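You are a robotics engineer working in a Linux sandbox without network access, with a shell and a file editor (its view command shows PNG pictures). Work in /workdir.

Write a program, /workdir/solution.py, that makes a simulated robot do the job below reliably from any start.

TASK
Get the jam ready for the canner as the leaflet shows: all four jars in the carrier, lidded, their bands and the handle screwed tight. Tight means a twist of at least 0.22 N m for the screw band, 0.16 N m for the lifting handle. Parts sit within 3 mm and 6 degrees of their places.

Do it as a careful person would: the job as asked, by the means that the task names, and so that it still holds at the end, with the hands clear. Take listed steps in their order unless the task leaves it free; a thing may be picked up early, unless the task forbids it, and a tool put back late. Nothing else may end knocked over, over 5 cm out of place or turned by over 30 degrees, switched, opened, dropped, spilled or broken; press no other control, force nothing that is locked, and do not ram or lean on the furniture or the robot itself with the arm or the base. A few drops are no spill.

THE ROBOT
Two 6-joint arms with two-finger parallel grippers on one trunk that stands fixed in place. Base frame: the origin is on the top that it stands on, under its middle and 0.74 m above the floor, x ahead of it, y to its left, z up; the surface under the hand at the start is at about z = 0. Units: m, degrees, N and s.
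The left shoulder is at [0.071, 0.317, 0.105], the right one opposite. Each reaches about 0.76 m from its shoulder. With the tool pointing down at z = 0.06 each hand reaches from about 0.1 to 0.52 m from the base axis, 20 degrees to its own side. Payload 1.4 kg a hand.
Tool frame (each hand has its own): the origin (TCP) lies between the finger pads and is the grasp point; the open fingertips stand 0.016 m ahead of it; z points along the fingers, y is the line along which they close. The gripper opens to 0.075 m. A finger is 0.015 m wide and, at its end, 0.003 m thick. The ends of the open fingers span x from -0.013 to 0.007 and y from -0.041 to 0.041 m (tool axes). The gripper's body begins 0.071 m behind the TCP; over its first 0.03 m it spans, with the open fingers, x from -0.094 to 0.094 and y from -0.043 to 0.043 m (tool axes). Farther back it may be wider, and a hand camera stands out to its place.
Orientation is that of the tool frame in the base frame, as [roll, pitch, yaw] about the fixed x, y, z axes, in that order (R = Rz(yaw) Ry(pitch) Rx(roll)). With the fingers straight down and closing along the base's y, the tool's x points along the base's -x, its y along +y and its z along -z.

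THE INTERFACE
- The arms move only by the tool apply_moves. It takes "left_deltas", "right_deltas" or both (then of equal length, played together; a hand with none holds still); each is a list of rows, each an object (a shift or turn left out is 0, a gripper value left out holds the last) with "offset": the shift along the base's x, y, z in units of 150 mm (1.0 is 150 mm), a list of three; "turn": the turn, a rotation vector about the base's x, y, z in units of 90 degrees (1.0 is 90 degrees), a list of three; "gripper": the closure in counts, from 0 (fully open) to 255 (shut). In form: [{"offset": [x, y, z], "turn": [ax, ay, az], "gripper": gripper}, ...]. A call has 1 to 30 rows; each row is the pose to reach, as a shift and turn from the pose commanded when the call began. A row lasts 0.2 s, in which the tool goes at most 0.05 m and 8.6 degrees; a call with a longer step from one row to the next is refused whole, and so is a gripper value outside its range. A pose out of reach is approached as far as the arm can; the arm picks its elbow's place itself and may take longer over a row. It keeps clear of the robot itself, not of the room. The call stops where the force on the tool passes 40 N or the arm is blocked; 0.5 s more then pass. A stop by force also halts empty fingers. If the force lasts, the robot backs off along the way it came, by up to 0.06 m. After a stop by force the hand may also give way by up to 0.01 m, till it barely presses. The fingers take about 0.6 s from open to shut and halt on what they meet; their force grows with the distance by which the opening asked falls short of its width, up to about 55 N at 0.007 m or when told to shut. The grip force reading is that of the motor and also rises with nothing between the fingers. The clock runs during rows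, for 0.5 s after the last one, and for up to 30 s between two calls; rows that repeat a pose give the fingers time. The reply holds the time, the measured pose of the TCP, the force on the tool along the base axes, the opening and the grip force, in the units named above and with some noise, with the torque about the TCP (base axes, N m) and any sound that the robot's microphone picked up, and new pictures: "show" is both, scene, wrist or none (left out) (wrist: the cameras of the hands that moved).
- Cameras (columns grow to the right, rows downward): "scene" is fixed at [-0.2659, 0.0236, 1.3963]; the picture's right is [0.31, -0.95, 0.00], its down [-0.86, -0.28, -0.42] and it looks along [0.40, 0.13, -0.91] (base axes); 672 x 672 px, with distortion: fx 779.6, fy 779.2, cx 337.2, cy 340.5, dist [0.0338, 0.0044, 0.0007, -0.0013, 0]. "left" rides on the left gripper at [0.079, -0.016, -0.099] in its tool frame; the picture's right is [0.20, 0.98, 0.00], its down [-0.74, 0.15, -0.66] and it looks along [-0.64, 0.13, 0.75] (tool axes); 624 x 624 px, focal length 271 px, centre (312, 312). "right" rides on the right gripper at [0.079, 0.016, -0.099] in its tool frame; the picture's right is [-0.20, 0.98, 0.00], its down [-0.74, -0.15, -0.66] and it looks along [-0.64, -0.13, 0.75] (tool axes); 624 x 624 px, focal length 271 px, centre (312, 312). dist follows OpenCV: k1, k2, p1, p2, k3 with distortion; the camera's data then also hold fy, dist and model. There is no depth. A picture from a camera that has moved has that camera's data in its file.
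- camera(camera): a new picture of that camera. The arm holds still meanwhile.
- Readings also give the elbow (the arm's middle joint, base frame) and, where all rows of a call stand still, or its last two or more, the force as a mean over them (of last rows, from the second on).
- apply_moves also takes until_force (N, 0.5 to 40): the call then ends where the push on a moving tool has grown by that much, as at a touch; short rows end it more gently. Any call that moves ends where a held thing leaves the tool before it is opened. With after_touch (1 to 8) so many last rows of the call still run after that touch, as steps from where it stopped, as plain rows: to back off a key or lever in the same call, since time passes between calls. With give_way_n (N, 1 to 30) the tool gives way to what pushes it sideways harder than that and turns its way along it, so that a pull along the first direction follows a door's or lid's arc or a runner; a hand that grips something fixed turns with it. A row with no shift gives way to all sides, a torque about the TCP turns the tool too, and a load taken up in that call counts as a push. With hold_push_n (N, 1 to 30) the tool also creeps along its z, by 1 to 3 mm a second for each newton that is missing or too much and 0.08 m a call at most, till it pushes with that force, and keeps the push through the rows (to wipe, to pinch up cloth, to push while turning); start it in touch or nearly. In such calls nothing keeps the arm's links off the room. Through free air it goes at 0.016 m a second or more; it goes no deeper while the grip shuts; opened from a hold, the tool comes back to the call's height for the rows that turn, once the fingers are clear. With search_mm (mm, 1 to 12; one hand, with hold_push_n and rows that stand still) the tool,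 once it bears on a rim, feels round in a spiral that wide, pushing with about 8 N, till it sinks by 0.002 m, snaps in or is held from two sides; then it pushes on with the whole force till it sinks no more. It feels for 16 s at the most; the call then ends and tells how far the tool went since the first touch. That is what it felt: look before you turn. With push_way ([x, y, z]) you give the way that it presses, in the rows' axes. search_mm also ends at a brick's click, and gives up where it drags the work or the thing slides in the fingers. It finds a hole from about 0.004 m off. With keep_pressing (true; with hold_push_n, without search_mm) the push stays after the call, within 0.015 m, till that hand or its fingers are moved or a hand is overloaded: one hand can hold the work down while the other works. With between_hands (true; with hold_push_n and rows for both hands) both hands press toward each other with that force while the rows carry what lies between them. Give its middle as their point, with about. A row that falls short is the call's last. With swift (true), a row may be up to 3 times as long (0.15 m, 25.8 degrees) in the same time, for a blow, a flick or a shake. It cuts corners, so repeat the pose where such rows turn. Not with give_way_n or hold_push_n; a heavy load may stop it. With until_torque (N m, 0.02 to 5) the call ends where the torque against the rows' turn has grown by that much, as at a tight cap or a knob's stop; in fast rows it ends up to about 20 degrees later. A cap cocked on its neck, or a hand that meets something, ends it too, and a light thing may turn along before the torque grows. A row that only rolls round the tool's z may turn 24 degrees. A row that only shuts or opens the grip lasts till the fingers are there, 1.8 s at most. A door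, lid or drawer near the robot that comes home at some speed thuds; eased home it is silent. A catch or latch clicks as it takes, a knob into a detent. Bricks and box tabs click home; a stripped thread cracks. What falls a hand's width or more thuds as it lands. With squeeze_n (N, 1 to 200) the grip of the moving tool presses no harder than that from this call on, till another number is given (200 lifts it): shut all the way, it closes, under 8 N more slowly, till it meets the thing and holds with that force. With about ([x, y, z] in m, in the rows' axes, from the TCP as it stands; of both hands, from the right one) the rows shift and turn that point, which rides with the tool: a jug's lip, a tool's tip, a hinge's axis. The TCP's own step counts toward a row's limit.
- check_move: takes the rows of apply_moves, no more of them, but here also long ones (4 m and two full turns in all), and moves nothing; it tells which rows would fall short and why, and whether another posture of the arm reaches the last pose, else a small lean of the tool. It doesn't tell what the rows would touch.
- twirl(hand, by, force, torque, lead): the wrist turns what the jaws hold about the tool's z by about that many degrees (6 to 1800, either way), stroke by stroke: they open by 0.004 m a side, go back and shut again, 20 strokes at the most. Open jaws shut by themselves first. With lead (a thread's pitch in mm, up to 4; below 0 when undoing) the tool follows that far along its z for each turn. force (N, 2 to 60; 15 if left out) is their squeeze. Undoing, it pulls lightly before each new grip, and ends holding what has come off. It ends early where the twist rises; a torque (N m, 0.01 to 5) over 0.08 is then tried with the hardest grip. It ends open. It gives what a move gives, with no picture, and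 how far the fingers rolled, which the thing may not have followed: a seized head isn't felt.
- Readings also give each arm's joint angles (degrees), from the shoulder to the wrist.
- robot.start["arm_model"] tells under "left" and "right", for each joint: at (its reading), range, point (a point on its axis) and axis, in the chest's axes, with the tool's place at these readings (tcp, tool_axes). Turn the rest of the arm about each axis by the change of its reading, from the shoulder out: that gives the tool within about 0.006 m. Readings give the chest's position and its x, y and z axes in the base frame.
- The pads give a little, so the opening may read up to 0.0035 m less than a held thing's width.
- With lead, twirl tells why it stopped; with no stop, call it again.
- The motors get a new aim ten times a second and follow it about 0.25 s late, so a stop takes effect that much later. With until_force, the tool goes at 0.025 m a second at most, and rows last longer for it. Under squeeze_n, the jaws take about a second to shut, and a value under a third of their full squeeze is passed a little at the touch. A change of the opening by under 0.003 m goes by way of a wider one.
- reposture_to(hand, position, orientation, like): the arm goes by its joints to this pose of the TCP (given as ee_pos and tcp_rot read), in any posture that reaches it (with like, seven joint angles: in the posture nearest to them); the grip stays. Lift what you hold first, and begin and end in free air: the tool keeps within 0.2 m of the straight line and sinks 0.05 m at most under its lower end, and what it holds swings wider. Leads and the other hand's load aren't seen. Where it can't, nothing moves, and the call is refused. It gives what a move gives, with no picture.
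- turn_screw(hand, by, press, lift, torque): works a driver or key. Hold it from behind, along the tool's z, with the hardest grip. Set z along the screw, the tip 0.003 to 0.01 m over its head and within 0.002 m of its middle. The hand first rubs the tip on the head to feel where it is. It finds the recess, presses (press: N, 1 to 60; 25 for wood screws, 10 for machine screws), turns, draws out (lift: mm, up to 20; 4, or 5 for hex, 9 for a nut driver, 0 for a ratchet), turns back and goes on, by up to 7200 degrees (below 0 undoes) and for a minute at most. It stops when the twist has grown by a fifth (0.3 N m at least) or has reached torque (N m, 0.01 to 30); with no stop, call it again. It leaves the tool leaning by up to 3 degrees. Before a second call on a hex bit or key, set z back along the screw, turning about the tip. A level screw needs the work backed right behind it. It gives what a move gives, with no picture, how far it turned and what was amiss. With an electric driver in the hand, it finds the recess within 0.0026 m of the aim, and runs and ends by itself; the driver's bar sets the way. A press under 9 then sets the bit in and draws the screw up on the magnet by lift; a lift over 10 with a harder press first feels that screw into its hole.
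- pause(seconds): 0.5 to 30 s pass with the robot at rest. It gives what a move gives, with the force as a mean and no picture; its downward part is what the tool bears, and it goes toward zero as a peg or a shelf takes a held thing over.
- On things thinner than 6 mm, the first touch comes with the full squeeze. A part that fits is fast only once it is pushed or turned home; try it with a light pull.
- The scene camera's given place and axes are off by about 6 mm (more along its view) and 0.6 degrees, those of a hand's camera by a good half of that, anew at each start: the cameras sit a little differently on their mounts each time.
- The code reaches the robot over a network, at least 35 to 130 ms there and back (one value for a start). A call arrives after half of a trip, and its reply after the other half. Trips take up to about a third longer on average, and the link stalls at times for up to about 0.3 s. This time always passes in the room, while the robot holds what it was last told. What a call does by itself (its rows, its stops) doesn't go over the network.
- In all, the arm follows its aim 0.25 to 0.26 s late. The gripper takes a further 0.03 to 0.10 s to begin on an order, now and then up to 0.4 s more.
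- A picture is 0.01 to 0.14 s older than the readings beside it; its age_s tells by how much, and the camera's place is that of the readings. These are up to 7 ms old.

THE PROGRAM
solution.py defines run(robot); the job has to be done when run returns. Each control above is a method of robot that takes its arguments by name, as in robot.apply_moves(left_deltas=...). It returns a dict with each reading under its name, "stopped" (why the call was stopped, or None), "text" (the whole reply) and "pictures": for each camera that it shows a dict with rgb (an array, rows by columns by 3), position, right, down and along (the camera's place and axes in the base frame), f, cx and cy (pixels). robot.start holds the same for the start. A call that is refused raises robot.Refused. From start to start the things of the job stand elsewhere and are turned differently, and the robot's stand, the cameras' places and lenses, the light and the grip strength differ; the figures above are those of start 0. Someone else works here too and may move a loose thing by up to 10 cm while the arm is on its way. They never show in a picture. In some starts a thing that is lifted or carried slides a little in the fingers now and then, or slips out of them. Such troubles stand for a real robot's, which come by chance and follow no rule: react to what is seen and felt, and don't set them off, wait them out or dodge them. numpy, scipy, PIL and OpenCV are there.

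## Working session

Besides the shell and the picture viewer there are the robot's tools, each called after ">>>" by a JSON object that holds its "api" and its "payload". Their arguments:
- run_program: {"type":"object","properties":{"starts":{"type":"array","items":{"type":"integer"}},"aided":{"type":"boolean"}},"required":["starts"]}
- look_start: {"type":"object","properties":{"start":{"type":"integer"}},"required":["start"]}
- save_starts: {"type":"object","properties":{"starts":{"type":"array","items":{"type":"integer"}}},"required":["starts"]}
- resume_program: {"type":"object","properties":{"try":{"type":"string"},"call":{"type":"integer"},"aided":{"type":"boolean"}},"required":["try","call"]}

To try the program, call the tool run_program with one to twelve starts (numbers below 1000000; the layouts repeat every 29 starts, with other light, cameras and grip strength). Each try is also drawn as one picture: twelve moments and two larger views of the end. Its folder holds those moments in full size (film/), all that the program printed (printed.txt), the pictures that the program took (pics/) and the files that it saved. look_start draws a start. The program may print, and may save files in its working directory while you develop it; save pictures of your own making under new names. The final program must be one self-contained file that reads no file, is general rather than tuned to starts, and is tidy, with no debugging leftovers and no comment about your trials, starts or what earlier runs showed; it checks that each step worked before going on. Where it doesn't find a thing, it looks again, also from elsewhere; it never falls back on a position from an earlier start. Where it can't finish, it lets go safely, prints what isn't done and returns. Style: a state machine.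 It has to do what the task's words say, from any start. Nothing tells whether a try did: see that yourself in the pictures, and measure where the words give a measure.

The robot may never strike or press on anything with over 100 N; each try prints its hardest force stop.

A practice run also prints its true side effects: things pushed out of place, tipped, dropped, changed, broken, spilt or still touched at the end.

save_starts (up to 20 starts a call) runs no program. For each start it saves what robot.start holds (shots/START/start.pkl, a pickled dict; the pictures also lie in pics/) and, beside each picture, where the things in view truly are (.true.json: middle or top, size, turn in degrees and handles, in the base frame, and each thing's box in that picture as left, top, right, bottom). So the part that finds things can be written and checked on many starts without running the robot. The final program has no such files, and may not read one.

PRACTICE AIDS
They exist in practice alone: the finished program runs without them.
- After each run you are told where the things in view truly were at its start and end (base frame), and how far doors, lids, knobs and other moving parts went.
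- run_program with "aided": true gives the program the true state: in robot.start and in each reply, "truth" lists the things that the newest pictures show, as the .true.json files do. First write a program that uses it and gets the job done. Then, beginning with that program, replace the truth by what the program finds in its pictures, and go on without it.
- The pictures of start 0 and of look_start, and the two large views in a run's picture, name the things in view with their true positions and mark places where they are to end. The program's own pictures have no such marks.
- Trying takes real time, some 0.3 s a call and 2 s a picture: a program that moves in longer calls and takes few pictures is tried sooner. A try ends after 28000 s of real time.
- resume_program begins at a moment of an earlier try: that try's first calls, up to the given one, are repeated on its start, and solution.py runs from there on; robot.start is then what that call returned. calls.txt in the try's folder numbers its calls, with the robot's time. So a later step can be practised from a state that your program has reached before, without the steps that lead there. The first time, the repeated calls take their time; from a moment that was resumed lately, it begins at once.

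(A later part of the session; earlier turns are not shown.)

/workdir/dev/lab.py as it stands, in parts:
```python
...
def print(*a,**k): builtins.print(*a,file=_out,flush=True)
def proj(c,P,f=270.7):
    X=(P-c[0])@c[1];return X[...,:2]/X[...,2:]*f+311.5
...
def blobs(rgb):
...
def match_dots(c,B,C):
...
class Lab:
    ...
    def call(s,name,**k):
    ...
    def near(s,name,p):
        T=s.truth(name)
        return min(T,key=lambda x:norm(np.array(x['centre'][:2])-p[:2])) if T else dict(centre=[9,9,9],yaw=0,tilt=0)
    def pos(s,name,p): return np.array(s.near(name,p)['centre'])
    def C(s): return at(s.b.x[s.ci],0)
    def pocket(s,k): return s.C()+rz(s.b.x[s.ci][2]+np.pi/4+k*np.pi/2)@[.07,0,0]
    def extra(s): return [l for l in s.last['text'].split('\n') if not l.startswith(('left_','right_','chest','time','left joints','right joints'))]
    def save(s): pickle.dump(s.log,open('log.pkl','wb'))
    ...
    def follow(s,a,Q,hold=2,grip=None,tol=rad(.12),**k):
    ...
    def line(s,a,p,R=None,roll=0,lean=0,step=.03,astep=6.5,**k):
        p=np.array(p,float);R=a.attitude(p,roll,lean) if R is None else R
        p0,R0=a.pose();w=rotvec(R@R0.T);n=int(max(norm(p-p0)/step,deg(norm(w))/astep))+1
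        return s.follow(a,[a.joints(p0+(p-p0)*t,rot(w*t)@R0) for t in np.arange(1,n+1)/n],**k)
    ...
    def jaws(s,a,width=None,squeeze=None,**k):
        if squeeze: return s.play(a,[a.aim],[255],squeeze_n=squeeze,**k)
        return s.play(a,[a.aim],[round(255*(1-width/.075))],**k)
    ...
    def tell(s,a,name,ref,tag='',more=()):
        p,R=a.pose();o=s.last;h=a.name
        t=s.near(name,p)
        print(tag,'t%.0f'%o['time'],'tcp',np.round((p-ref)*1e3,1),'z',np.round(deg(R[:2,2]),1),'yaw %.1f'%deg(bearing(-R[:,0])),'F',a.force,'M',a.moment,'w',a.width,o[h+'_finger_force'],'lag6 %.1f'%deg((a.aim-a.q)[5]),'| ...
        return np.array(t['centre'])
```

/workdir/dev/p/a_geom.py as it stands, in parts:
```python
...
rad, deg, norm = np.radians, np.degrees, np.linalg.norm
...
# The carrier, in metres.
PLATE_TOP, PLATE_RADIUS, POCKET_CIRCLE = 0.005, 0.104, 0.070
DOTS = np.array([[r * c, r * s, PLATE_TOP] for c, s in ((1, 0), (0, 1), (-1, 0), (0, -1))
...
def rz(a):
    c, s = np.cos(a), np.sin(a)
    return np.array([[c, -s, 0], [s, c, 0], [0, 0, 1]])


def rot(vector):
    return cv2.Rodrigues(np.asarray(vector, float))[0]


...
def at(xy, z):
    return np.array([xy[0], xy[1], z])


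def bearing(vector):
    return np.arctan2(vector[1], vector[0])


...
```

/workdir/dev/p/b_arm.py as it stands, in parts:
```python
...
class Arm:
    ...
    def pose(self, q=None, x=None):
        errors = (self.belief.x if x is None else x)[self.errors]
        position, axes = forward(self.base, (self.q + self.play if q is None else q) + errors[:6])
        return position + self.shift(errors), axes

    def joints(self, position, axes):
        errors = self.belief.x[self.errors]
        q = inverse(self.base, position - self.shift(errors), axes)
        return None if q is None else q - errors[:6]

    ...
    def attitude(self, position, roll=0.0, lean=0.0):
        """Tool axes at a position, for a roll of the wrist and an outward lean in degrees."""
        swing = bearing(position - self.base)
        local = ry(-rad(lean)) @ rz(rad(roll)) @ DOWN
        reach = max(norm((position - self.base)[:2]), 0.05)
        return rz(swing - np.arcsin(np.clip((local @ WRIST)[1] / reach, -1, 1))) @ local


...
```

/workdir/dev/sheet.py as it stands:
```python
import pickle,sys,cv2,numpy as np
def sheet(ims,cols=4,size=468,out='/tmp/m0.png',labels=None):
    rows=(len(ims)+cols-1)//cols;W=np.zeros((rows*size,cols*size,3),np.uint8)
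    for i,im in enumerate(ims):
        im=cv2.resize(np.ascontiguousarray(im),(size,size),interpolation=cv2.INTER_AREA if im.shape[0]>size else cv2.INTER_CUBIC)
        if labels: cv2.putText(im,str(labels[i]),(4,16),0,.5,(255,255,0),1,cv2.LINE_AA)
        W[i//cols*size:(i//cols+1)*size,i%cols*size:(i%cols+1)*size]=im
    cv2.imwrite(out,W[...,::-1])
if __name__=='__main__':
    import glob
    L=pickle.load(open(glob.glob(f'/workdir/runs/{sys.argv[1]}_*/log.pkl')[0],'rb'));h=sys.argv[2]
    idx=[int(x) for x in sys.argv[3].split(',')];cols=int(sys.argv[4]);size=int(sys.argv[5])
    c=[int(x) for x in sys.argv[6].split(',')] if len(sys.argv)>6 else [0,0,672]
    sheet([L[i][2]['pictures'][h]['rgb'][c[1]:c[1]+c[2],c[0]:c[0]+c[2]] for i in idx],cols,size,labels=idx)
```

```bash
cd /workdir && cat runs/010*/out.txt
```

```text
calib right 12 0.40 [ 0.18 -0.12 -0.04  0.41 -0.48  0.42] [-1.4 -0.7 -0.4  1.7  0.   0.2] [ 0.04  0.04 -0.  ]
calib right 12 0.26 [ 0.15 -0.14 -0.04  0.39 -0.65  0.48] [-1.5 -0.6 -0.4  1.7 -0.2  0.1] [-0.09  0.1   0.  ]
calib right 12 0.32 [ 0.2  -0.11 -0.14  0.27 -0.73  0.42] [-1.3 -1.  -0.3  1.7 -0.2  0.2] [-0.23  0.17 -0.  ]
skip view 0 35
calib right 12 0.36 [ 0.1  -0.21 -0.56  0.78 -0.71  0.5 ] [-1.  -0.8 -1.4  1.6 -0.2 -1.1] [-0.21  0.15 -0.  ]
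calib right 12 0.30 [ 0.12 -0.17 -0.53  0.74 -0.74  0.47] [-1.1 -0.8 -1.2  1.6 -0.3 -0.8] [-0.25  0.13  0.  ]
state [0.0, 0.0, 0.0, 0.0, 0.0, 0.0, 0.0, 0.0, 0.0, 0.0, 0.0, 0.0, 0.0, 0.0, 0.0, 0.002040690292289597, -0.002884049794608942, -0.009215564032363371, 0.012987125981266107, -0.012971903767559394, 0.00825105089872483, -0.001101227921361844, -0.0007655705684850236, -0.001246920172985924, 0.0015631934456704084, -0.0002731728390294257, -0.0007515917297025256, -0.004327049051421919, 0.0022398790703907867, 1.8487642679676446e-05, 0.28101101200372797, -0.19199234453105446, 1.867586866205666]
LIMIT [55.8267 34.6596 58.0423 88.0338  1.4085  5.6153]
LIMIT [57.3343 37.6318 54.6968 88.3705  1.4232 -1.0717]
LIMIT [57.3343 37.6318 54.6968 88.3705  1.4232 -1.0717]
LIMIT [57.3343 37.6318 54.6968 88.3705  1.4232 -1.0717]
  settle  [[-0.8, 0.4, -4.2]]
  settle  [[-0.1, 0.3, -2.2], [-0.4, -0.4, -3.0], [-0.6, -0.4, -2.9], [-0.2, -0.6, -2.8], [-0.3, -0.5, -2.8], [-0.3, -0.5, -2.7], [-0.4, -0.5, -2.6]]
at t40 tcp [-0.4 -0.5 47.4] z [-0.2 -0.1] yaw 57.5 F [1.  1.5 0.4] M [ 0.   -0.01  0.01] w 0.0749 0.0 lag6 -0.2 |  jar [ 0  0 35] y-83 t0
grip t42 tcp [-0.6 -0.2 47.9] z [-0.2  0. ] yaw 57.5 F [ 0.7  1.9 -0.3] M [-0.03  0.03  0.01] w 0.0536 21.5 lag6 -0.2 |  jar [ 0  0 35] y-83 t0
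lift t44 tcp [ -0.1  -0.8 107.4] z [ 0.1 -0.3] yaw 57.1 F [-2.9 -4.  -2.8] M [0.04 0.02 0.01] w 0.0536 21.8 lag6 -0.6 |  jar [ 2  1 95] y-83 t0
off [-0.0027 -0.0008  0.0124]
  settle  [[0.2, 0.3, -2.2]]
hover t50 tcp [-2.6  0.4 72.2] z [-0.1 -0. ] yaw 13.9 F [ 0.2 -0.5 -0.6] M [-0.04 -0.01  0.01] w 0.0536 21.8 lag6 -0.7 |  jar [-1  1 64] y-126 t1
down t52 tcp [-0.9  1.9 49. ] z [0.2 0.2] yaw 13.8 F [2.2 0.4 5.2] M [-0.11  0.04  0.08] w 0.0536 21.4 lag6 -0.4 |  jar [ 1  3 41] y-126 t1
up t56 tcp [ -4.5  -0.6 115.8] z [-0.4 -0.1] yaw 13.7 F [ 0.4  0.  -1.8] M [ 0.   -0.04 -0.01] w 0.0749 0.2 lag6 0.6 |  jar [ 2  4 40] y-126 t0
  settle  [[2.0, -0.6, -0.6], [-1.4, 0.7, -0.5]]
  settle  [[0.1, -0.2, -0.9]]
at t63 tcp [ 0.1 -0.2 24.6] z [0. 0.] yaw -21.7 F [0.4 1.5 1.3] M [-0.01  0.06 -0.05] w 0.0749 0.0 lag6 0.5 |  lid [0 0 8] y-66 t0
grip t66 tcp [ 0.  -0.  23.7] z [0.  0.1] yaw -21.6 F [ 0.  -0.5  1.5] M [-0.05  0.05 -0.03] w 0.0434 7.5 lag6 0.5 |  lid [1 2 8] y-66 t0
lift t68 tcp [ -0.7   0.2 114.2] z [-0.7  0.5] yaw -21.9 F [ 1.3  0.9 -2.4] M [-0.04 -0.01  0.02] w 0.0434 8.3 lag6 -0.6 |  lid [ 1  1 98] y-66 t1
off [-0.0015  0.0013  0.0162]
  settle  [[1.9, 0.9, -0.2], [-0.9, -0.5, 0.1], [1.7, 0.7, -0.6], [-0.6, 0.1, -0.1]]
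hover t77 tcp [ -1.7  -1.6 103.6] z [-0.4 -0. ] yaw 14.9 F [ 0.3  0.2 -1.2] M [ 0.01 -0.01 -0.05] w 0.0434 8.7 lag6 0.8 |  lid [-2 -1 88] y-29 t1  jar [ 0  0 40] y-126 t0
down t79 tcp [-0.6 -1.3 91.5] z [0.1 0.1] yaw 15.0 F [ 0.5 -1.   7.6] M [ 0.03 -0.01 -0.03] w 0.0434 8.5 lag6 0.4 |  lid [-1  0 77] y-29 t0  jar [ 0  0 40] y-126 t0
up t83 tcp [ -2.   -2.4 124.1] z [-0.5 -0.1] yaw 14.6 F [ 0.7 -0.1 -2.6] M [-0.02 -0.01 -0.01] w 0.0546 0.1 lag6 0.6 |  lid [-1  0 77] y-30 t0  jar [-1  0 40] y-126 t0
  settle  [[-0.7, 0.6, 0.1]]
  settle  [[0.9, -0.7, 1.8], [0.3, -0.3, -0.6]]
at t91 tcp [ 0.3 -0.3 21.4] z [ 0. -0.] yaw -42.3 F [-1.4  0.5  0.5] M [-0.01  0.02  0.02] w 0.0745 0.0 lag6 -0.3 | band [ 0  0 11] y60 t0
grip t93 tcp [ 0.2 -0.3 20.9] z [-0.   0.1] yaw -42.3 F [1.1 0.1 0.6] M [-0.01 -0.01  0.02] w 0.0504 15.8 lag6 -0.3 | band [ 2  1 11] y58 t2
lift t96 tcp [ -1.2   2.3 120. ] z [-0.8  0.7] yaw -42.2 F [-1.4  0.9 -1.1] M [-0.04 -0.01  0.01] w 0.0504 16.5 lag6 -0.1 | band [  1   2 111] y58 t2
off [-0.002   0.0012  0.009 ]
  settle  [[0.5, -0.9, 0.2], [0.0, 0.7, 0.2]]
hover t102 tcp [ -1.6  -1.  108.2] z [0.2 0.1] yaw 13.6 F [-0.2 -0.6 -0.6] M [0.05 0.   0.04] w 0.0504 16.0 lag6 -0.3 | band [ -1   0 101] y114 t1  jar [ 0  0 40] y-126 t0  lid [ 0  0 77] y-30 t0
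down t105 tcp [-0.1 -1.8 87.7] z [0.1 0. ] yaw 14.5 F [0.7 1.9 7.9] M [-0.13  0.   -0.08] w 0.0504 16.4 lag6 0.8 | band [ 0 -1 81] y115 t1  jar [ 0  0 40] y-126 t1  lid [ 0  0 77] y-30 t1
calls 53
```

View /workdir/runs/010_start19/film.png

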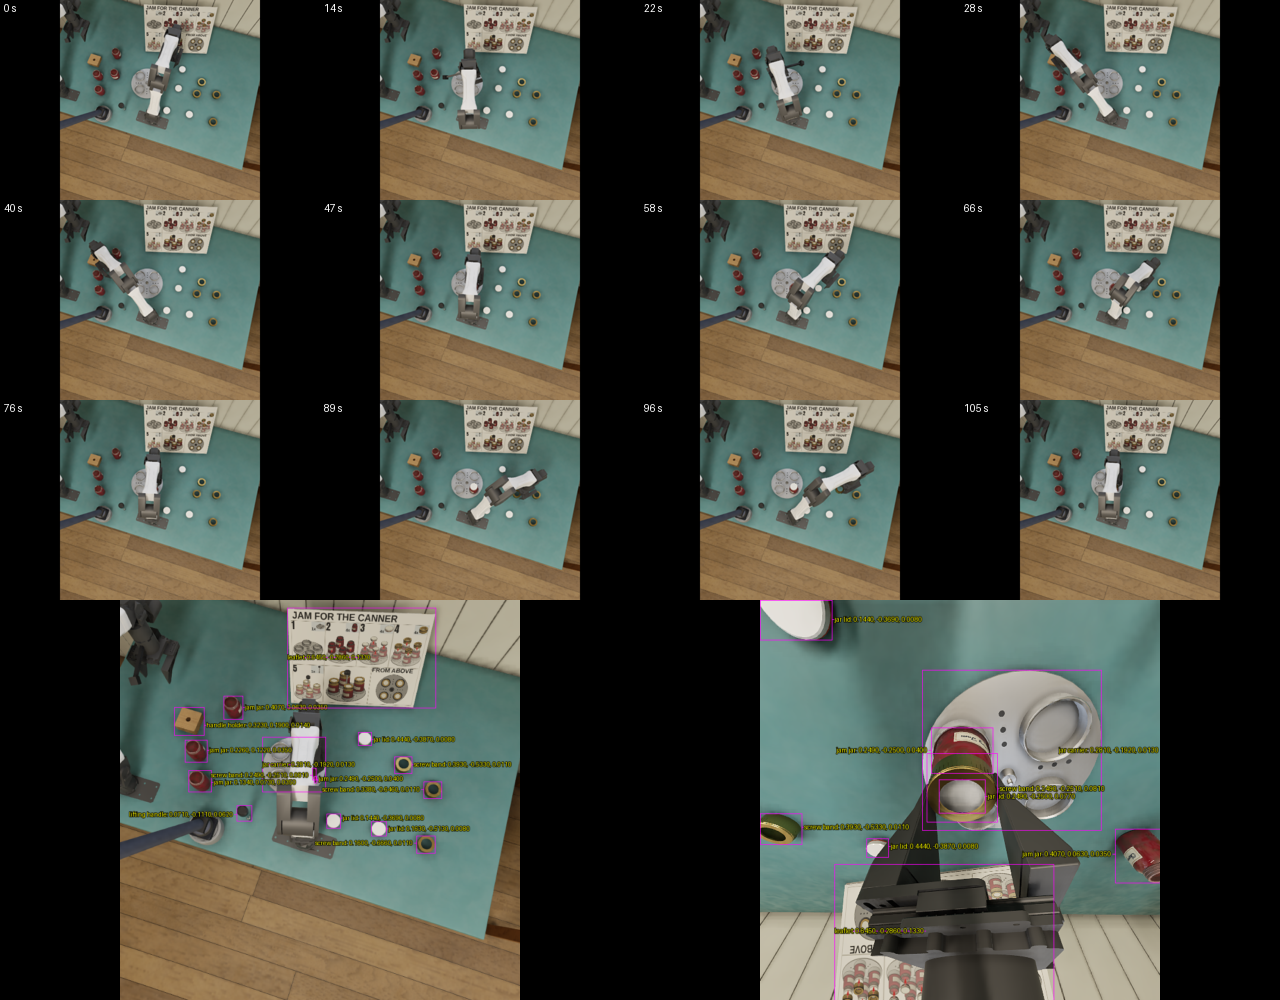

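```bash
cd /workdir/dev && python3 - <<'E'
import pickle
L=pickle.load(open('../runs/010_start19/log.pkl','rb'))
print([i for i,l in enumerate(L) if 'right' in l[2]['pictures']])
from sheet import sheet
idx=[i for i,l in enumerate(L) if 'right' in l[2]['pictures']][4:]
sheet([L[i][2]['pictures']['right']['rgb'][40:460,80:500] for i in idx],4,420,labels=idx)
E
```

```text
[0, 2, 3, 4, 5, 6, 18, 19, 22, 23, 26, 31, 32, 38, 39, 42, 47, 48, 52, 53]
```

View /tmp/m0.png

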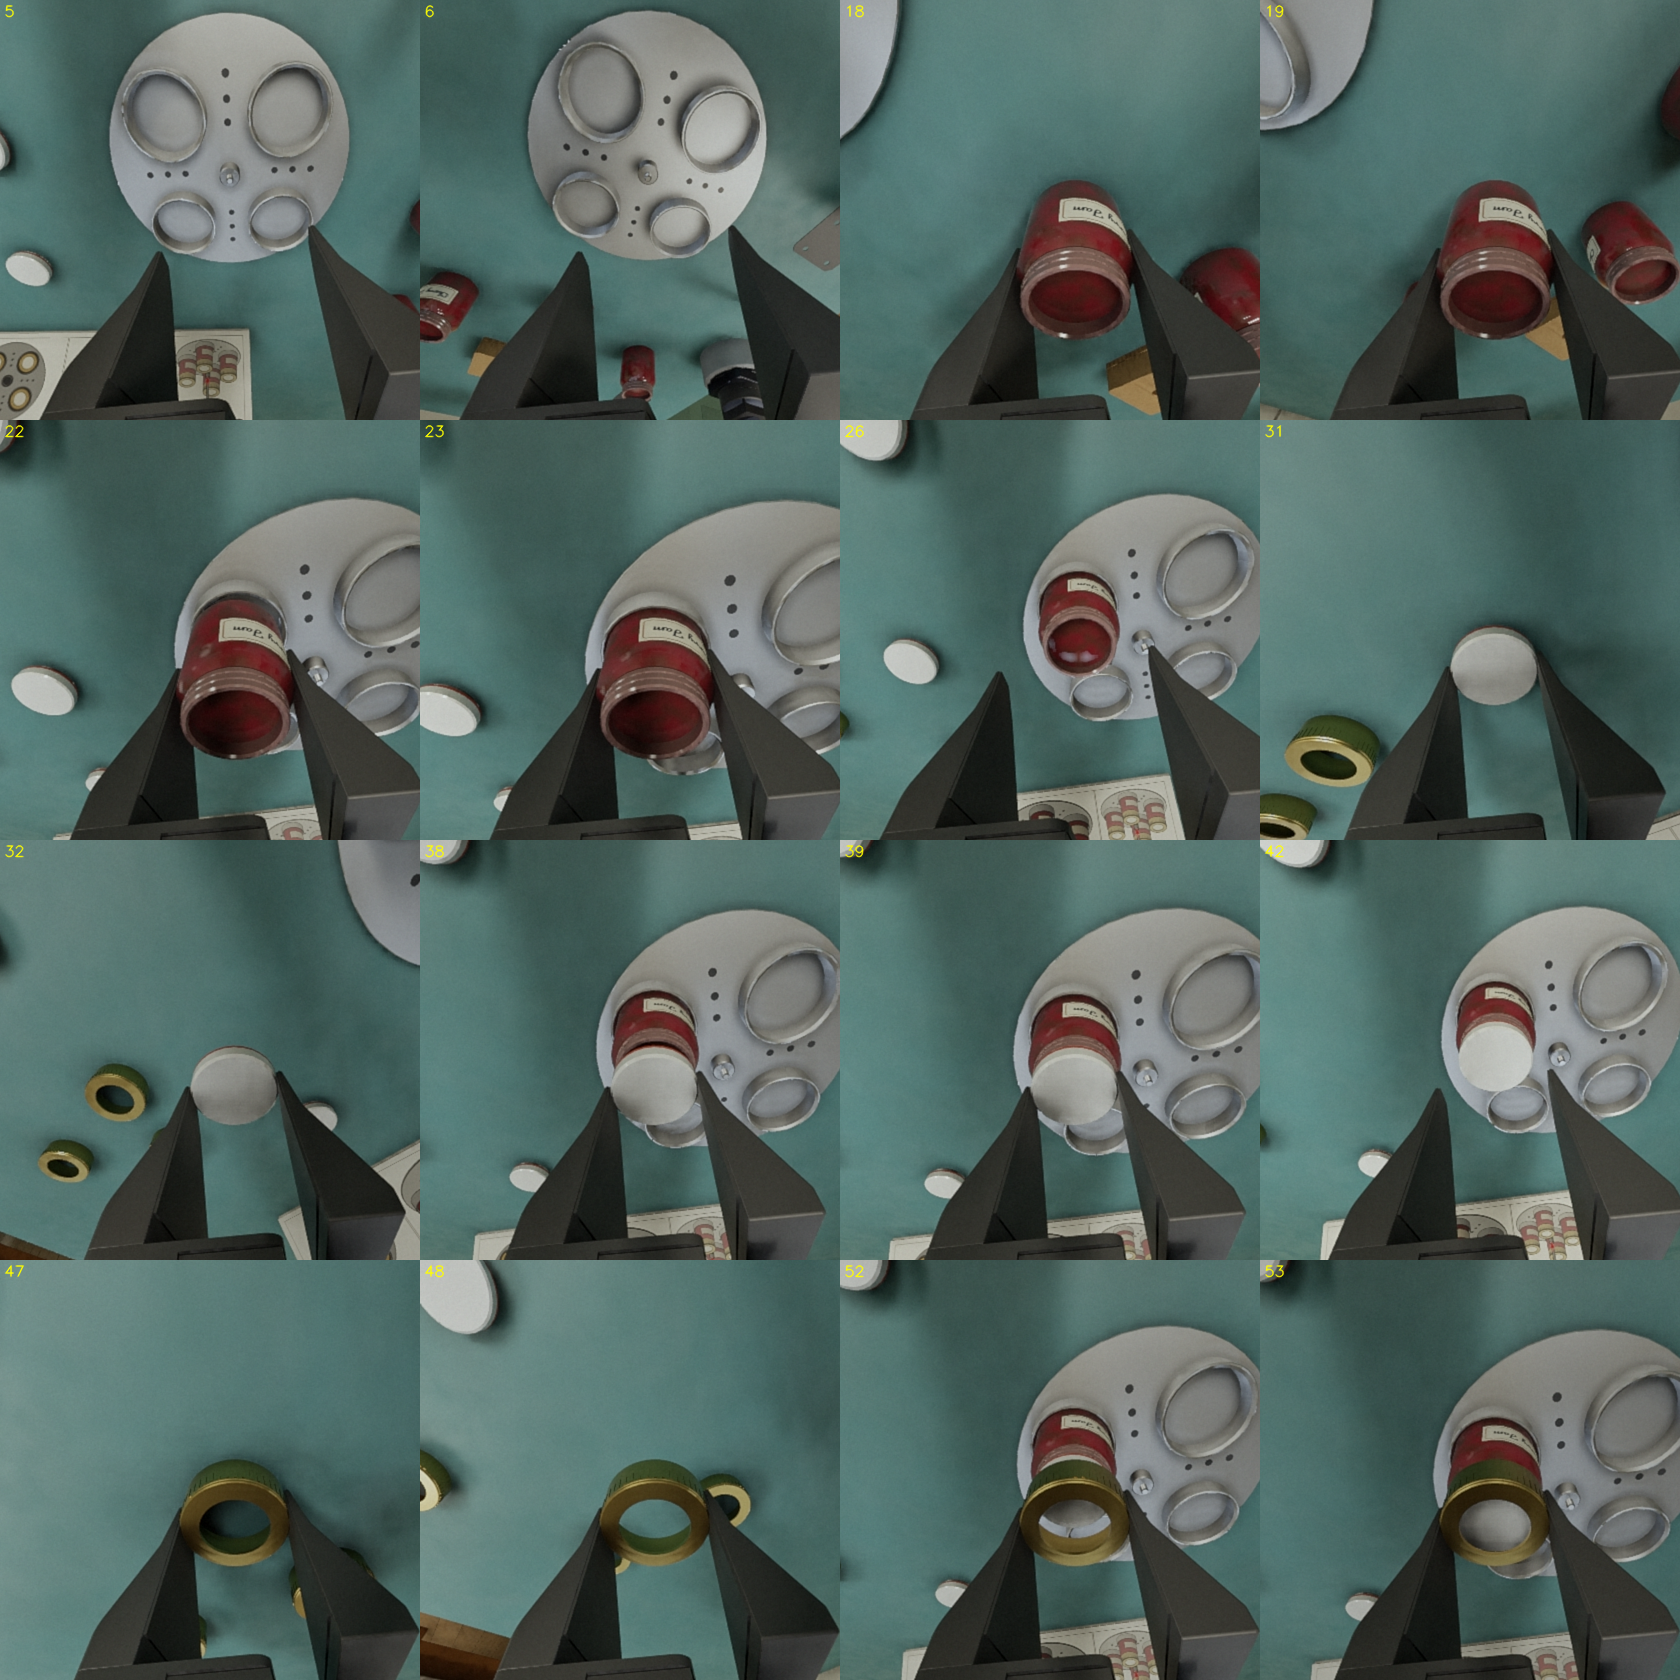

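```bash
cd /workdir/dev && cat p/a_geom.py p/b_arm.py > base.py && sed -n '4,/^class Lab/p' lab.py | grep -v "^def print\|^class Lab" >> base.py && echo "np.set_printoptions(precision=4,suppress=True,linewidth=170)" >> base.py && cat > a10.py <<'E'
from base import *
import pickle
L=pickle.load(open('../runs/010_start19/log.pkl','rb'));C=np.array([.281,-.192,rad(107.)])
V=[]
for i in (2,3,4,5,6):
    rgb=L[i][2]['pictures']['right']['rgb'];c=L[i][1]['st']['right'][4];P,U=match_dots(c,blobs(rgb),C);P=P@rz(C[2]).T+at(C,0)
    x=least_squares(lambda x:(proj((c[0]+x[:3],rot(x[3:])@c[1]),P)-U).ravel(),np.zeros(6)).x;V.append((rgb,(c[0]+x[:3],rot(x[3:])@c[1])))
out=[]
for z in(.005,.014,.018,.022):
    g=np.linspace(-.04,.04,400);X,Y=np.meshgrid(g+.07,g);acc=[]
    for rgb,c in V:
        for k in range(4):
            P=np.stack([X,Y,X*0+z],-1)@rz(C[2]+np.pi/4+k*np.pi/2).T+at(C,0);U=proj(c,P).astype(np.float32)
            im=cv2.remap(cv2.GaussianBlur(rgb.mean(2).astype(np.float32),(0,0),.5),U[...,0],U[...,1],cv2.INTER_CUBIC);acc.append(np.hypot(*np.gradient(im)))
    im=np.median(acc,0);im=cv2.cvtColor(np.clip(im/im.max()*255,0,255).astype(np.uint8),cv2.COLOR_GRAY2BGR)
    for m in range(-40,41,5): cv2.line(im,(200+m*5,196 if m%10 else 192),(200+m*5,204),(0,0,255));cv2.line(im,(196 if m%10 else 192,200+m*5),(204,200+m*5),(0,0,255))
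    out.append(im)
cv2.imwrite('/tmp/m0.png',np.hstack(out))
E
python3 a10.py
```

```text
(no output)
```

View /tmp/m0.png

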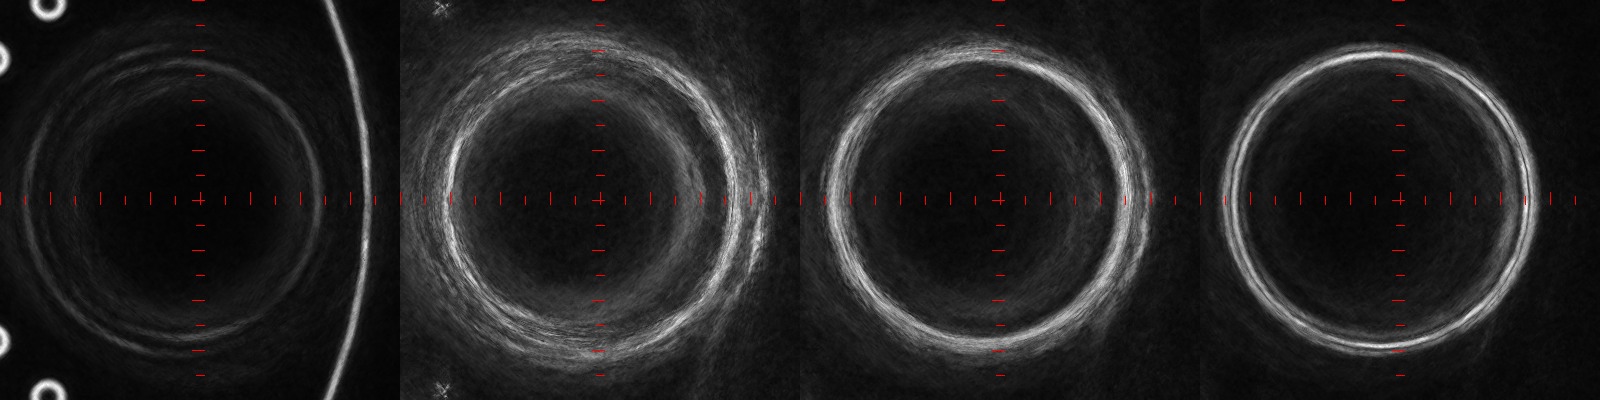

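```bash
cd /workdir/dev && sed -i 's/0.005, 0.104, 0.070/0.005, 0.104, 0.066/' p/a_geom.py && sed -i 's/@\[.07,0,0\]/@[POCKET_CIRCLE,0,0]/' lab.py && cat > e8.py <<'E'
STATE=[0.0]*15+[0.00204,-0.002884,-0.009216,0.012987,-0.012972,0.008251,-0.0011,-0.000766,-0.001247,0.001563,-0.000273,-0.000752,-0.004327,0.00224,0,0.28101,-0.19199,1.86759]
def stroke(r,a,Q,z,off,r0,r1,step=5,**k):
    n=int(abs(r1-r0)/step)+1;P=[]
    for t in np.linspace(r0,r1,n+1)[1:]:
        R=a.attitude(Q,t);P.append(a.joints(at(Q,z)-R@off,R))
    return r.follow(a,P,hold=1,**k)
def run(robot):
    r=Lab(robot,STATE);a=r.arm['right'];M=['jam jar','jar lid']
    try:
        r.call('apply_moves',right_deltas=[{}],show='wrist')
        Q=at(r.pos('jam jar',a.pose()[0]),0);off=np.array([-.002,0,0]);z=.083
        r.tell(a,'screw band',Q,'start',M)
        cur=0
        for s in range(5):
            for t in np.linspace(cur,-100,5)[1:]:
                stroke(r,a,Q,z,off,cur,t);cur=t;r.tell(a,'screw band',Q,'turn',M)
            zz=a.pose()[0][2];stroke(r,a,Q,zz+.001,off,cur,cur+1);r.jaws(a,.064);r.tell(a,'screw band',Q,'open',M)
            stroke(r,a,Q,.088,off,cur,100,step=7);cur=100;r.jaws(a,squeeze=25,show='wrist');r.tell(a,'screw band',Q,'shut',M);z=a.pose()[0][2]-.004
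    finally: r.save()
E
cat p/a_geom.py p/b_arm.py lab.py e8.py > ../solution.py
```

```text
(no output)
```

>>> {"api": "resume_program", "payload": {"try": "010_start19", "call": 53, "aided": true}}

```text
start 19: the program ran to its end; ended at 232 s after 50 calls; force stops 0; side effects: jam band1 is still touched; picture: runs/011_start19/film.png
truly, at the start (base frame, m): jar carrier middle [0.281, -0.192, 0.013], turned 107.0 degrees; jam jar middle [0.267, 0.02, 0.035], turned -83.0 degrees; jar lid middle [0.444, -0.387, 0.008], turned -84.0 degrees; jam jar middle [0.407, 0.063, 0.035], turned 31.0 degrees; jar lid middle [0.144, -0.369, 0.008], turned -134.0 degrees; jam jar middle [0.134, 0.073, 0.035], turned -165.0 degrees; jar lid middle [0.308, -0.399, 0.008], turned -66.0 degrees; jam jar middle [0.226, 0.122, 0.035], turned 78.0 degrees; jar lid middle [0.163, -0.513, 0.008], turned 38.0 degrees; screw band middle [0.16, -0.666, 0.011], turned 6.0 degrees; screw band middle [0.306, -0.523, 0.011], turned 60.0 degrees; screw band middle [0.393, -0.533, 0.011], turned -108.0 degrees; screw band middle [0.338, -0.646, 0.011], turned 42.0 degrees; lifting handle middle [0.071, -0.111, 0.062], turned -78.0 degrees; handle holder middle [0.323, 0.19, 0.014], turned -90.0 degrees; leaflet middle [0.645, -0.286, 0.133], turned -75.0 degrees
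truly, at the end (base frame, m): jar carrier middle [0.281, -0.192, 0.013], turned 107.0 degrees; jam jar middle [0.249, -0.251, 0.04], turned 34.0 degrees; jar lid middle [0.444, -0.387, 0.008], turned -84.0 degrees; jam jar middle [0.407, 0.063, 0.035], turned 31.0 degrees; jar lid middle [0.144, -0.369, 0.008], turned -134.0 degrees; jam jar middle [0.134, 0.073, 0.035], turned -165.0 degrees; jar lid middle [0.249, -0.251, 0.077], turned 130.0 degrees; jam jar middle [0.226, 0.122, 0.035], turned 78.0 degrees; jar lid middle [0.163, -0.513, 0.008], turned 38.0 degrees; screw band middle [0.16, -0.666, 0.011], turned 6.0 degrees; screw band middle [0.249, -0.251, 0.076], turned -177.0 degrees; screw band middle [0.393, -0.533, 0.011], turned -108.0 degrees; screw band middle [0.338, -0.646, 0.011], turned 42.0 degrees; lifting handle middle [0.071, -0.111, 0.062], turned -78.0 degrees; handle holder middle [0.323, 0.19, 0.014], turned -90.0 degrees; leaflet middle [0.645, -0.286, 0.133], turned -75.0 degrees
```

```bash
cd /workdir && cat runs/011*/out.txt
```

```text
start t108 tcp [-0.3 -1.8 87.4] z [ 0.1 -0. ] yaw 14.6 F [0.2 0.5 1.1] M [-0.08 -0.03  0.01] w 0.0504 16.4 lag6 0.1 | band [ 0 -1 81] y115 t1  jar [ 0  0 40] y-126 t1  lid [ 0  0 77] y-30 t1
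turn t110 tcp [-1.6 -0.8 87. ] z [ 0.5 -0.4] yaw -15.5 F [2.9 0.2 3.4] M [-0.04  0.07  0.1 ] w 0.0504 16.0 lag6 -0.7 | band [-1 -1 80] y85 t1  jar [ 0  0 40] y-133 t1  lid [ 0  0 77] y-36 t1
turn t112 tcp [-1.5  0.2 86.5] z [ 0.4 -0.4] yaw -44.8 F [ 1.7 -1.2  4.3] M [-0.15  0.04  0.07] w 0.0504 16.0 lag6 -0.9 | band [-1  0 80] y56 t1  jar [ 0  0 40] y-134 t1  lid [ 0  0 77] y-38 t1
turn t114 tcp [-1.5  1.  86.3] z [ 0.4 -0.3] yaw -72.3 F [ 1.8 -1.9  4.1] M [-0.14  0.05  0.03] w 0.0504 16.2 lag6 -1.1 | band [-1  1 80] y28 t1  jar [ 0  1 40] y-141 t1  lid [ 0  1 77] y-45 t1
turn t116 tcp [-1.5  2.1 86.1] z [ 0.3 -0.2] yaw -97.5 F [ 0.7 -1.8  4.5] M [-0.07  0.09  0.06] w 0.0504 16.4 lag6 -0.9 | band [-1  1 80] y3 t1  jar [ 0  1 40] y-149 t1  lid [ 0  1 77] y-52 t1
open t118 tcp [-1.2  2.6 85.7] z [-1.   0.1] yaw -97.0 F [-1.6  0.3 -1.2] M [-0.05  0.    0.02] w 0.0644 0.2 lag6 0.7 | band [ 0  1 80] y3 t0  jar [ 0  1 40] y-148 t0  lid [ 1  1 77] y-51 t0
shut t130 tcp [ 1.5 -3.8 89.2] z [ 0.2 -0.2] yaw 127.6 F [ 1.9  2.  -0.2] M [0.03 0.06 0.01] w 0.0508 21.0 lag6 0.3 | band [-1  0 80] y2 t1  jar [ 0  0 40] y-149 t1  lid [ 0  0 77] y-53 t1
turn t133 tcp [-1.  -2.6 88.1] z [-0.1 -0.5] yaw 75.1 F [-1.1 -0.8  3.3] M [0.04 0.14 0.09] w 0.0504 20.8 lag6 -0.7 | band [ 0  0 79] y-50 t1  jar [ 0  0 40] y-154 t0  lid [ 0  0 77] y-58 t0
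turn t136 tcp [-2.3 -0.3 87.5] z [-0.2  0.1] yaw 15.5 F [-0.1 -0.5  1.7] M [-0.02  0.03  0.06] w 0.0504 25.8 lag6 -1.2 | band [ 0  1 79] y-110 t0  jar [ 0  1 40] y-176 t0  lid [ 0  1 77] y-80 t0
turn t139 tcp [-2.3  1.5 87.2] z [0.1 0.2] yaw -44.5 F [ 1.3 -1.5  2. ] M [-0.07  0.03  0.08] w 0.0504 26.1 lag6 -1.3 | band [ 0  0 79] y-170 t0  jar [ 0  0 40] y132 t0  lid [ 0  0 77] y-132 t0
turn t142 tcp [-0.1  1.4 87.3] z [0.6 0. ] yaw -97.5 F [1.6 0.6 1.9] M [-0.05  0.02  0.08] w 0.0504 25.5 lag6 -1.3 | band [ 0 -1 79] y137 t1  jar [ 1 -1 40] y81 t1  lid [ 0 -1 77] y177 t1
open t144 tcp [-0.8  1.9 87.1] z [-0.4 -0.3] yaw -96.8 F [-0.8 -0.7 -1.2] M [ 0.01 -0.03  0.  ] w 0.0644 0.1 lag6 0.6 | band [ 1  0 78] y137 t0  jar [ 1  0 40] y82 t0  lid [ 1 -1 77] y178 t0
shut t155 tcp [ 0.1 -1.3 87.4] z [-0.3  0.5] yaw 127.5 F [1.  1.2 1.2] M [ 0.    0.01 -0.04] w 0.0504 21.7 lag6 0.5 | band [ 0 -1 79] y138 t1  jar [ 0 -1 40] y82 t0  lid [ 0 -1 77] y178 t0
turn t158 tcp [ 0.9 -0.8 86.7] z [0.5 0.2] yaw 75.3 F [-0.8  1.   2.9] M [0.   0.13 0.06] w 0.0504 21.7 lag6 -0.9 | band [ 0 -1 78] y86 t1  jar [ 1 -1 40] y80 t1  lid [ 0 -1 77] y177 t1
turn t161 tcp [ 0.1 -1.4 86. ] z [ 0.6 -0. ] yaw 15.2 F [-0.9  0.3  1.9] M [-0.02  0.08  0.08] w 0.0504 21.8 lag6 -1.1 | band [ 0 -1 78] y26 t1  jar [ 0 -1 40] y76 t1  lid [ 0 -1 77] y172 t1
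turn t164 tcp [-1.2 -0.1 85.7] z [ 0.6 -0.2] yaw -44.6 F [ 2.2 -0.7  3.7] M [-0.08 -0.01  0.05] w 0.0504 21.8 lag6 -1.3 | band [-1  1 77] y-34 t1  jar [ 0  1 40] y32 t1  lid [-1  0 77] y128 t1
turn t167 tcp [-1.1 -0.2 85.5] z [ 0.1 -0.3] yaw -97.9 F [ 1.7 -0.3  1.9] M [-0.08  0.01  0.1 ] w 0.0504 21.1 lag6 -1.1 | band [ 0  0 77] y-88 t0  jar [ 0  0 40] y-20 t0  lid [-1  0 77] y76 t0
open t169 tcp [ 0.3  2.6 85.3] z [-0.6  0.2] yaw -97.2 F [-1.4 -0.9 -0.8] M [-0.05 -0.02 -0.05] w 0.0644 0.2 lag6 0.8 | band [ 1  1 77] y-87 t0  jar [ 1  1 40] y-20 t0  lid [ 1  1 77] y77 t0
shut t181 tcp [ 0.9 -3.7 89.1] z [ 0.2 -0.1] yaw 127.6 F [ 2.3  2.6 -0.1] M [ 0.    0.   -0.04] w 0.0504 26.6 lag6 0.2 | band [-1 -1 77] y-87 t1  jar [-1  0 40] y-20 t1  lid [-1  0 77] y76 t1
turn t184 tcp [ 0.1 -3.2 87.7] z [-0.3 -0. ] yaw 75.6 F [-2.2 -0.8  2.8] M [-0.03  0.16  0.05] w 0.0504 26.8 lag6 -1.8 | band [ 0 -1 77] y-140 t0  jar [ 0 -1 40] y-24 t0  lid [ 0 -1 77] y72 t0
turn t187 tcp [-1.2 -0.1 87. ] z [0.  0.2] yaw 15.5 F [-1.5 -1.4  2.7] M [ 0.01 -0.07  0.05] w 0.0504 26.5 lag6 -1.3 | band [ 1  1 76] y160 t0  jar [ 1  1 40] y-38 t0  lid [ 1  1 77] y58 t0
turn t190 tcp [-1.4  0.5 86.8] z [ 0.3 -0.3] yaw -44.8 F [1.3 1.6 0.8] M [-0.03 -0.05  0.07] w 0.0504 26.2 lag6 -0.9 | band [ 1 -1 76] y100 t0  jar [ 0 -1 40] y-83 t0  lid [ 1  0 77] y13 t0
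turn t193 tcp [ 0.3  1.5 86.8] z [0.3 0.3] yaw -97.8 F [ 1.7 -0.3  0.9] M [-0.08 -0.04  0.06] w 0.0504 26.4 lag6 -1.2 | band [ 1 -1 76] y47 t1  jar [ 1 -1 40] y-136 t0  lid [ 1 -1 77] y-40 t0
open t195 tcp [-0.8  1.  86.6] z [-0.4 -0. ] yaw -96.7 F [-0.3 -1.2 -1.2] M [ 0.02 -0.03 -0.02] w 0.0644 0.0 lag6 0.0 | band [ 1 -1 76] y47 t0  jar [ 1 -1 40] y-135 t0  lid [ 1  0 77] y-39 t0
shut t206 tcp [ 1.2 -3.5 88. ] z [0.2 0. ] yaw 127.6 F [1.4 2.5 1.5] M [-0.02  0.03 -0.03] w 0.0504 21.4 lag6 0.2 | band [ 0 -1 76] y48 t1  jar [ 0 -1 40] y-134 t1  lid [ 0 -1 77] y-38 t1
turn t210 tcp [ 0.2 -2.6 87.6] z [ 0.2 -0.6] yaw 75.5 F [-2.  -0.3  4.2] M [0.01 0.17 0.09] w 0.0504 21.4 lag6 -1.1 | band [ 0 -1 76] y-4 t0  jar [ 0 -1 40] y-154 t0  lid [ 0 -1 77] y-58 t0
turn t212 tcp [-0.7 -0.2 86.8] z [ 0.3 -0. ] yaw 15.5 F [-2.5 -1.8  3.5] M [ 0.01 -0.03  0.06] w 0.0504 21.3 lag6 -1.1 | band [ 1  1 76] y-64 t0  jar [ 1  1 40] y147 t0  lid [ 1  1 77] y-117 t0
turn t216 tcp [-1.1  1.3 87.1] z [ 0.6 -0.1] yaw -44.8 F [ 1.5 -0.1  2.8] M [-0.16 -0.01  0.03] w 0.0504 21.0 lag6 -0.8 | band [ 1  0 76] y-124 t1  jar [ 1  1 40] y86 t1  lid [ 0  0 77] y-177 t1
turn t218 tcp [ 0.   1.7 87.1] z [ 0.5 -0.1] yaw -97.5 F [ 0.8 -0.2  3.5] M [-0.13  0.06  0.06] w 0.0504 21.0 lag6 -1.1 | band [ 0  0 76] y-177 t1  jar [ 1  0 40] y34 t1  lid [ 0  0 77] y130 t1
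open t220 tcp [-0.4  2.7 87. ] z [-0.4  0.3] yaw -96.9 F [-1.6  0.4 -0.9] M [-0.06 -0.05 -0.01] w 0.0644 0.1 lag6 0.5 | band [ 1  0 76] y-177 t0  jar [ 1  0 40] y34 t0  lid [ 1  0 77] y130 t0
shut t232 tcp [ 1.3 -3.  88.2] z [ 0.1 -0.2] yaw 127.6 F [0.8 2.3 0.8] M [ 0.01  0.05 -0.03] w 0.0504 21.2 lag6 0.4 | band [ 0 -1 76] y-177 t1  jar [ 0 -1 40] y34 t1  lid [ 0 -1 77] y130 t1
```

```bash
cd /workdir/dev && tail -3 ../runs/011*/calls.txt && cat > e9.py <<'E'
STATE=[0.0]*15+[0.00204,-0.002884,-0.009216,0.012987,-0.012972,0.008251,-0.0011,-0.000766,-0.001247,0.001563,-0.000273,-0.000752,-0.004327,0.00224,0,0.28101,-0.19199,1.86759]
def stroke(r,a,Q,z,off,r0,r1,step=5,tilt=(0,0,0),side=(0,0,0),**k):
    n=int(abs(r1-r0)/step)+1;P=[]
    for t in np.linspace(r0,r1,n+1)[1:]:
        R=a.attitude(Q,t);p=at(Q,z)-R@off;T=rot(rad(tilt));B=at(Q,.012);P.append(a.joints(B+T@(p-B)+side,T@R))
    return r.follow(a,P,hold=0,**k)
def line(r,a,Q,tag):
    p,R=a.pose();b,j,c=r.near('screw band',Q),r.near('jam jar',Q),r.near('jar carrier',Q)
    t6=a.moment[2]+np.cross(R@[.044,0,0],a.force)[2]
    print(tag,'tcp',np.round((p-Q)*1e3,1),np.round(deg(R[:2,2]),1),'yaw %.0f'%deg(bearing(-R[:,0])),'F',a.force,'M',a.moment,'t6 %.2f'%t6,'lag6 %.1f'%deg((a.aim-a.q)[5]),'| band',b['centre'][2],b['yaw'],'jar',np.round((j['centre']-Q)*1e3),j['yaw'],'t',j['tilt'],'rel',(b['yaw']-j['yaw'])%360,'car',c['centre'][:2],c['yaw'],c['tilt'],*r.extra())
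def run(robot):
    r=Lab(robot,STATE);a=r.arm['right']
    try:
        r.call('apply_moves',right_deltas=[{}],show='wrist')
        Q=r.pocket(min(range(4),key=lambda k:r.pocket(k)[1]));off=np.array([-.002,0,0])
        r.jaws(a,squeeze=50);cur=100;line(r,a,Q,'start')
        for z in(.075,.065,.055,.045,.035):
            for k in range(3):
                stroke(r,a,Q,z,off,cur,cur-12,step=3,show='wrist' if k==2 else 'none');cur-=12;line(r,a,Q,'z%.3f'%z)
        stroke(r,a,Q,.088,off,cur,cur+1);line(r,a,Q,'relax');r.jaws(a,.064);stroke(r,a,Q,.085,off,cur,100,step=7);cur=100;r.jaws(a,squeeze=50,show='wrist');line(r,a,Q,'regrip')
        for tl in(3,6,8,10,12):
            for k in range(3):
                stroke(r,a,Q,.08,off,cur,cur-10,step=3,tilt=(0,tl,0),show='wrist' if k==2 else 'none');cur-=10;line(r,a,Q,'tilt%d'%tl)
        stroke(r,a,Q,.085,off,cur,cur+1);line(r,a,Q,'relax')
        for s in(.01,.02,.03,.04):
            stroke(r,a,Q,.082,off,cur,cur-10,step=3,side=(s,0,0),show='wrist');cur-=10;line(r,a,Q,'side%.2f'%s)
    finally: r.save()
E
cat p/a_geom.py p/b_arm.py lab.py e9.py > ../solution.py
```

```text
101 227.1 s apply_moves
102 230.5 s apply_moves
103 232.1 s apply_moves
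```

>>> {"api": "resume_program", "payload": {"try": "011_start19", "call": 103, "aided": true}}

```text
start 19: the program ran to its end; ended at 303 s after 49 calls; force stops 3, the hardest at 48 N; side effects: jam band1 is still touched; picture: runs/012_start19/film.png
truly, at the start (base frame, m): jar carrier middle [0.281, -0.192, 0.013], turned 107.0 degrees; jam jar middle [0.267, 0.02, 0.035], turned -83.0 degrees; jar lid middle [0.444, -0.387, 0.008], turned -84.0 degrees; jam jar middle [0.407, 0.063, 0.035], turned 31.0 degrees; jar lid middle [0.144, -0.369, 0.008], turned -134.0 degrees; jam jar middle [0.134, 0.073, 0.035], turned -165.0 degrees; jar lid middle [0.308, -0.399, 0.008], turned -66.0 degrees; jam jar middle [0.226, 0.122, 0.035], turned 78.0 degrees; jar lid middle [0.163, -0.513, 0.008], turned 38.0 degrees; screw band middle [0.16, -0.666, 0.011], turned 6.0 degrees; screw band middle [0.306, -0.523, 0.011], turned 60.0 degrees; screw band middle [0.393, -0.533, 0.011], turned -108.0 degrees; screw band middle [0.338, -0.646, 0.011], turned 42.0 degrees; lifting handle middle [0.071, -0.111, 0.062], turned -78.0 degrees; handle holder middle [0.323, 0.19, 0.014], turned -90.0 degrees; leaflet middle [0.645, -0.286, 0.133], turned -75.0 degrees
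truly, at the end (base frame, m): jar carrier middle [0.281, -0.192, 0.013], turned 106.0 degrees; jam jar middle [0.253, -0.248, 0.043], turned -18.0 degrees; jar lid middle [0.444, -0.387, 0.008], turned -84.0 degrees; jam jar middle [0.407, 0.063, 0.035], turned 31.0 degrees; jar lid middle [0.144, -0.369, 0.008], turned -134.0 degrees; jam jar middle [0.134, 0.073, 0.035], turned -165.0 degrees; jar lid middle [0.257, -0.247, 0.079], turned 77.0 degrees; jam jar middle [0.226, 0.122, 0.035], turned 78.0 degrees; jar lid middle [0.163, -0.513, 0.008], turned 38.0 degrees; screw band middle [0.16, -0.666, 0.011], turned 6.0 degrees; screw band middle [0.257, -0.247, 0.078], turned 126.0 degrees; screw band middle [0.393, -0.533, 0.011], turned -108.0 degrees; screw band middle [0.338, -0.646, 0.011], turned 42.0 degrees; lifting handle middle [0.071, -0.111, 0.062], turned -78.0 degrees; handle holder middle [0.323, 0.19, 0.014], turned -90.0 degrees; leaflet middle [0.645, -0.286, 0.133], turned -75.0 degrees
```

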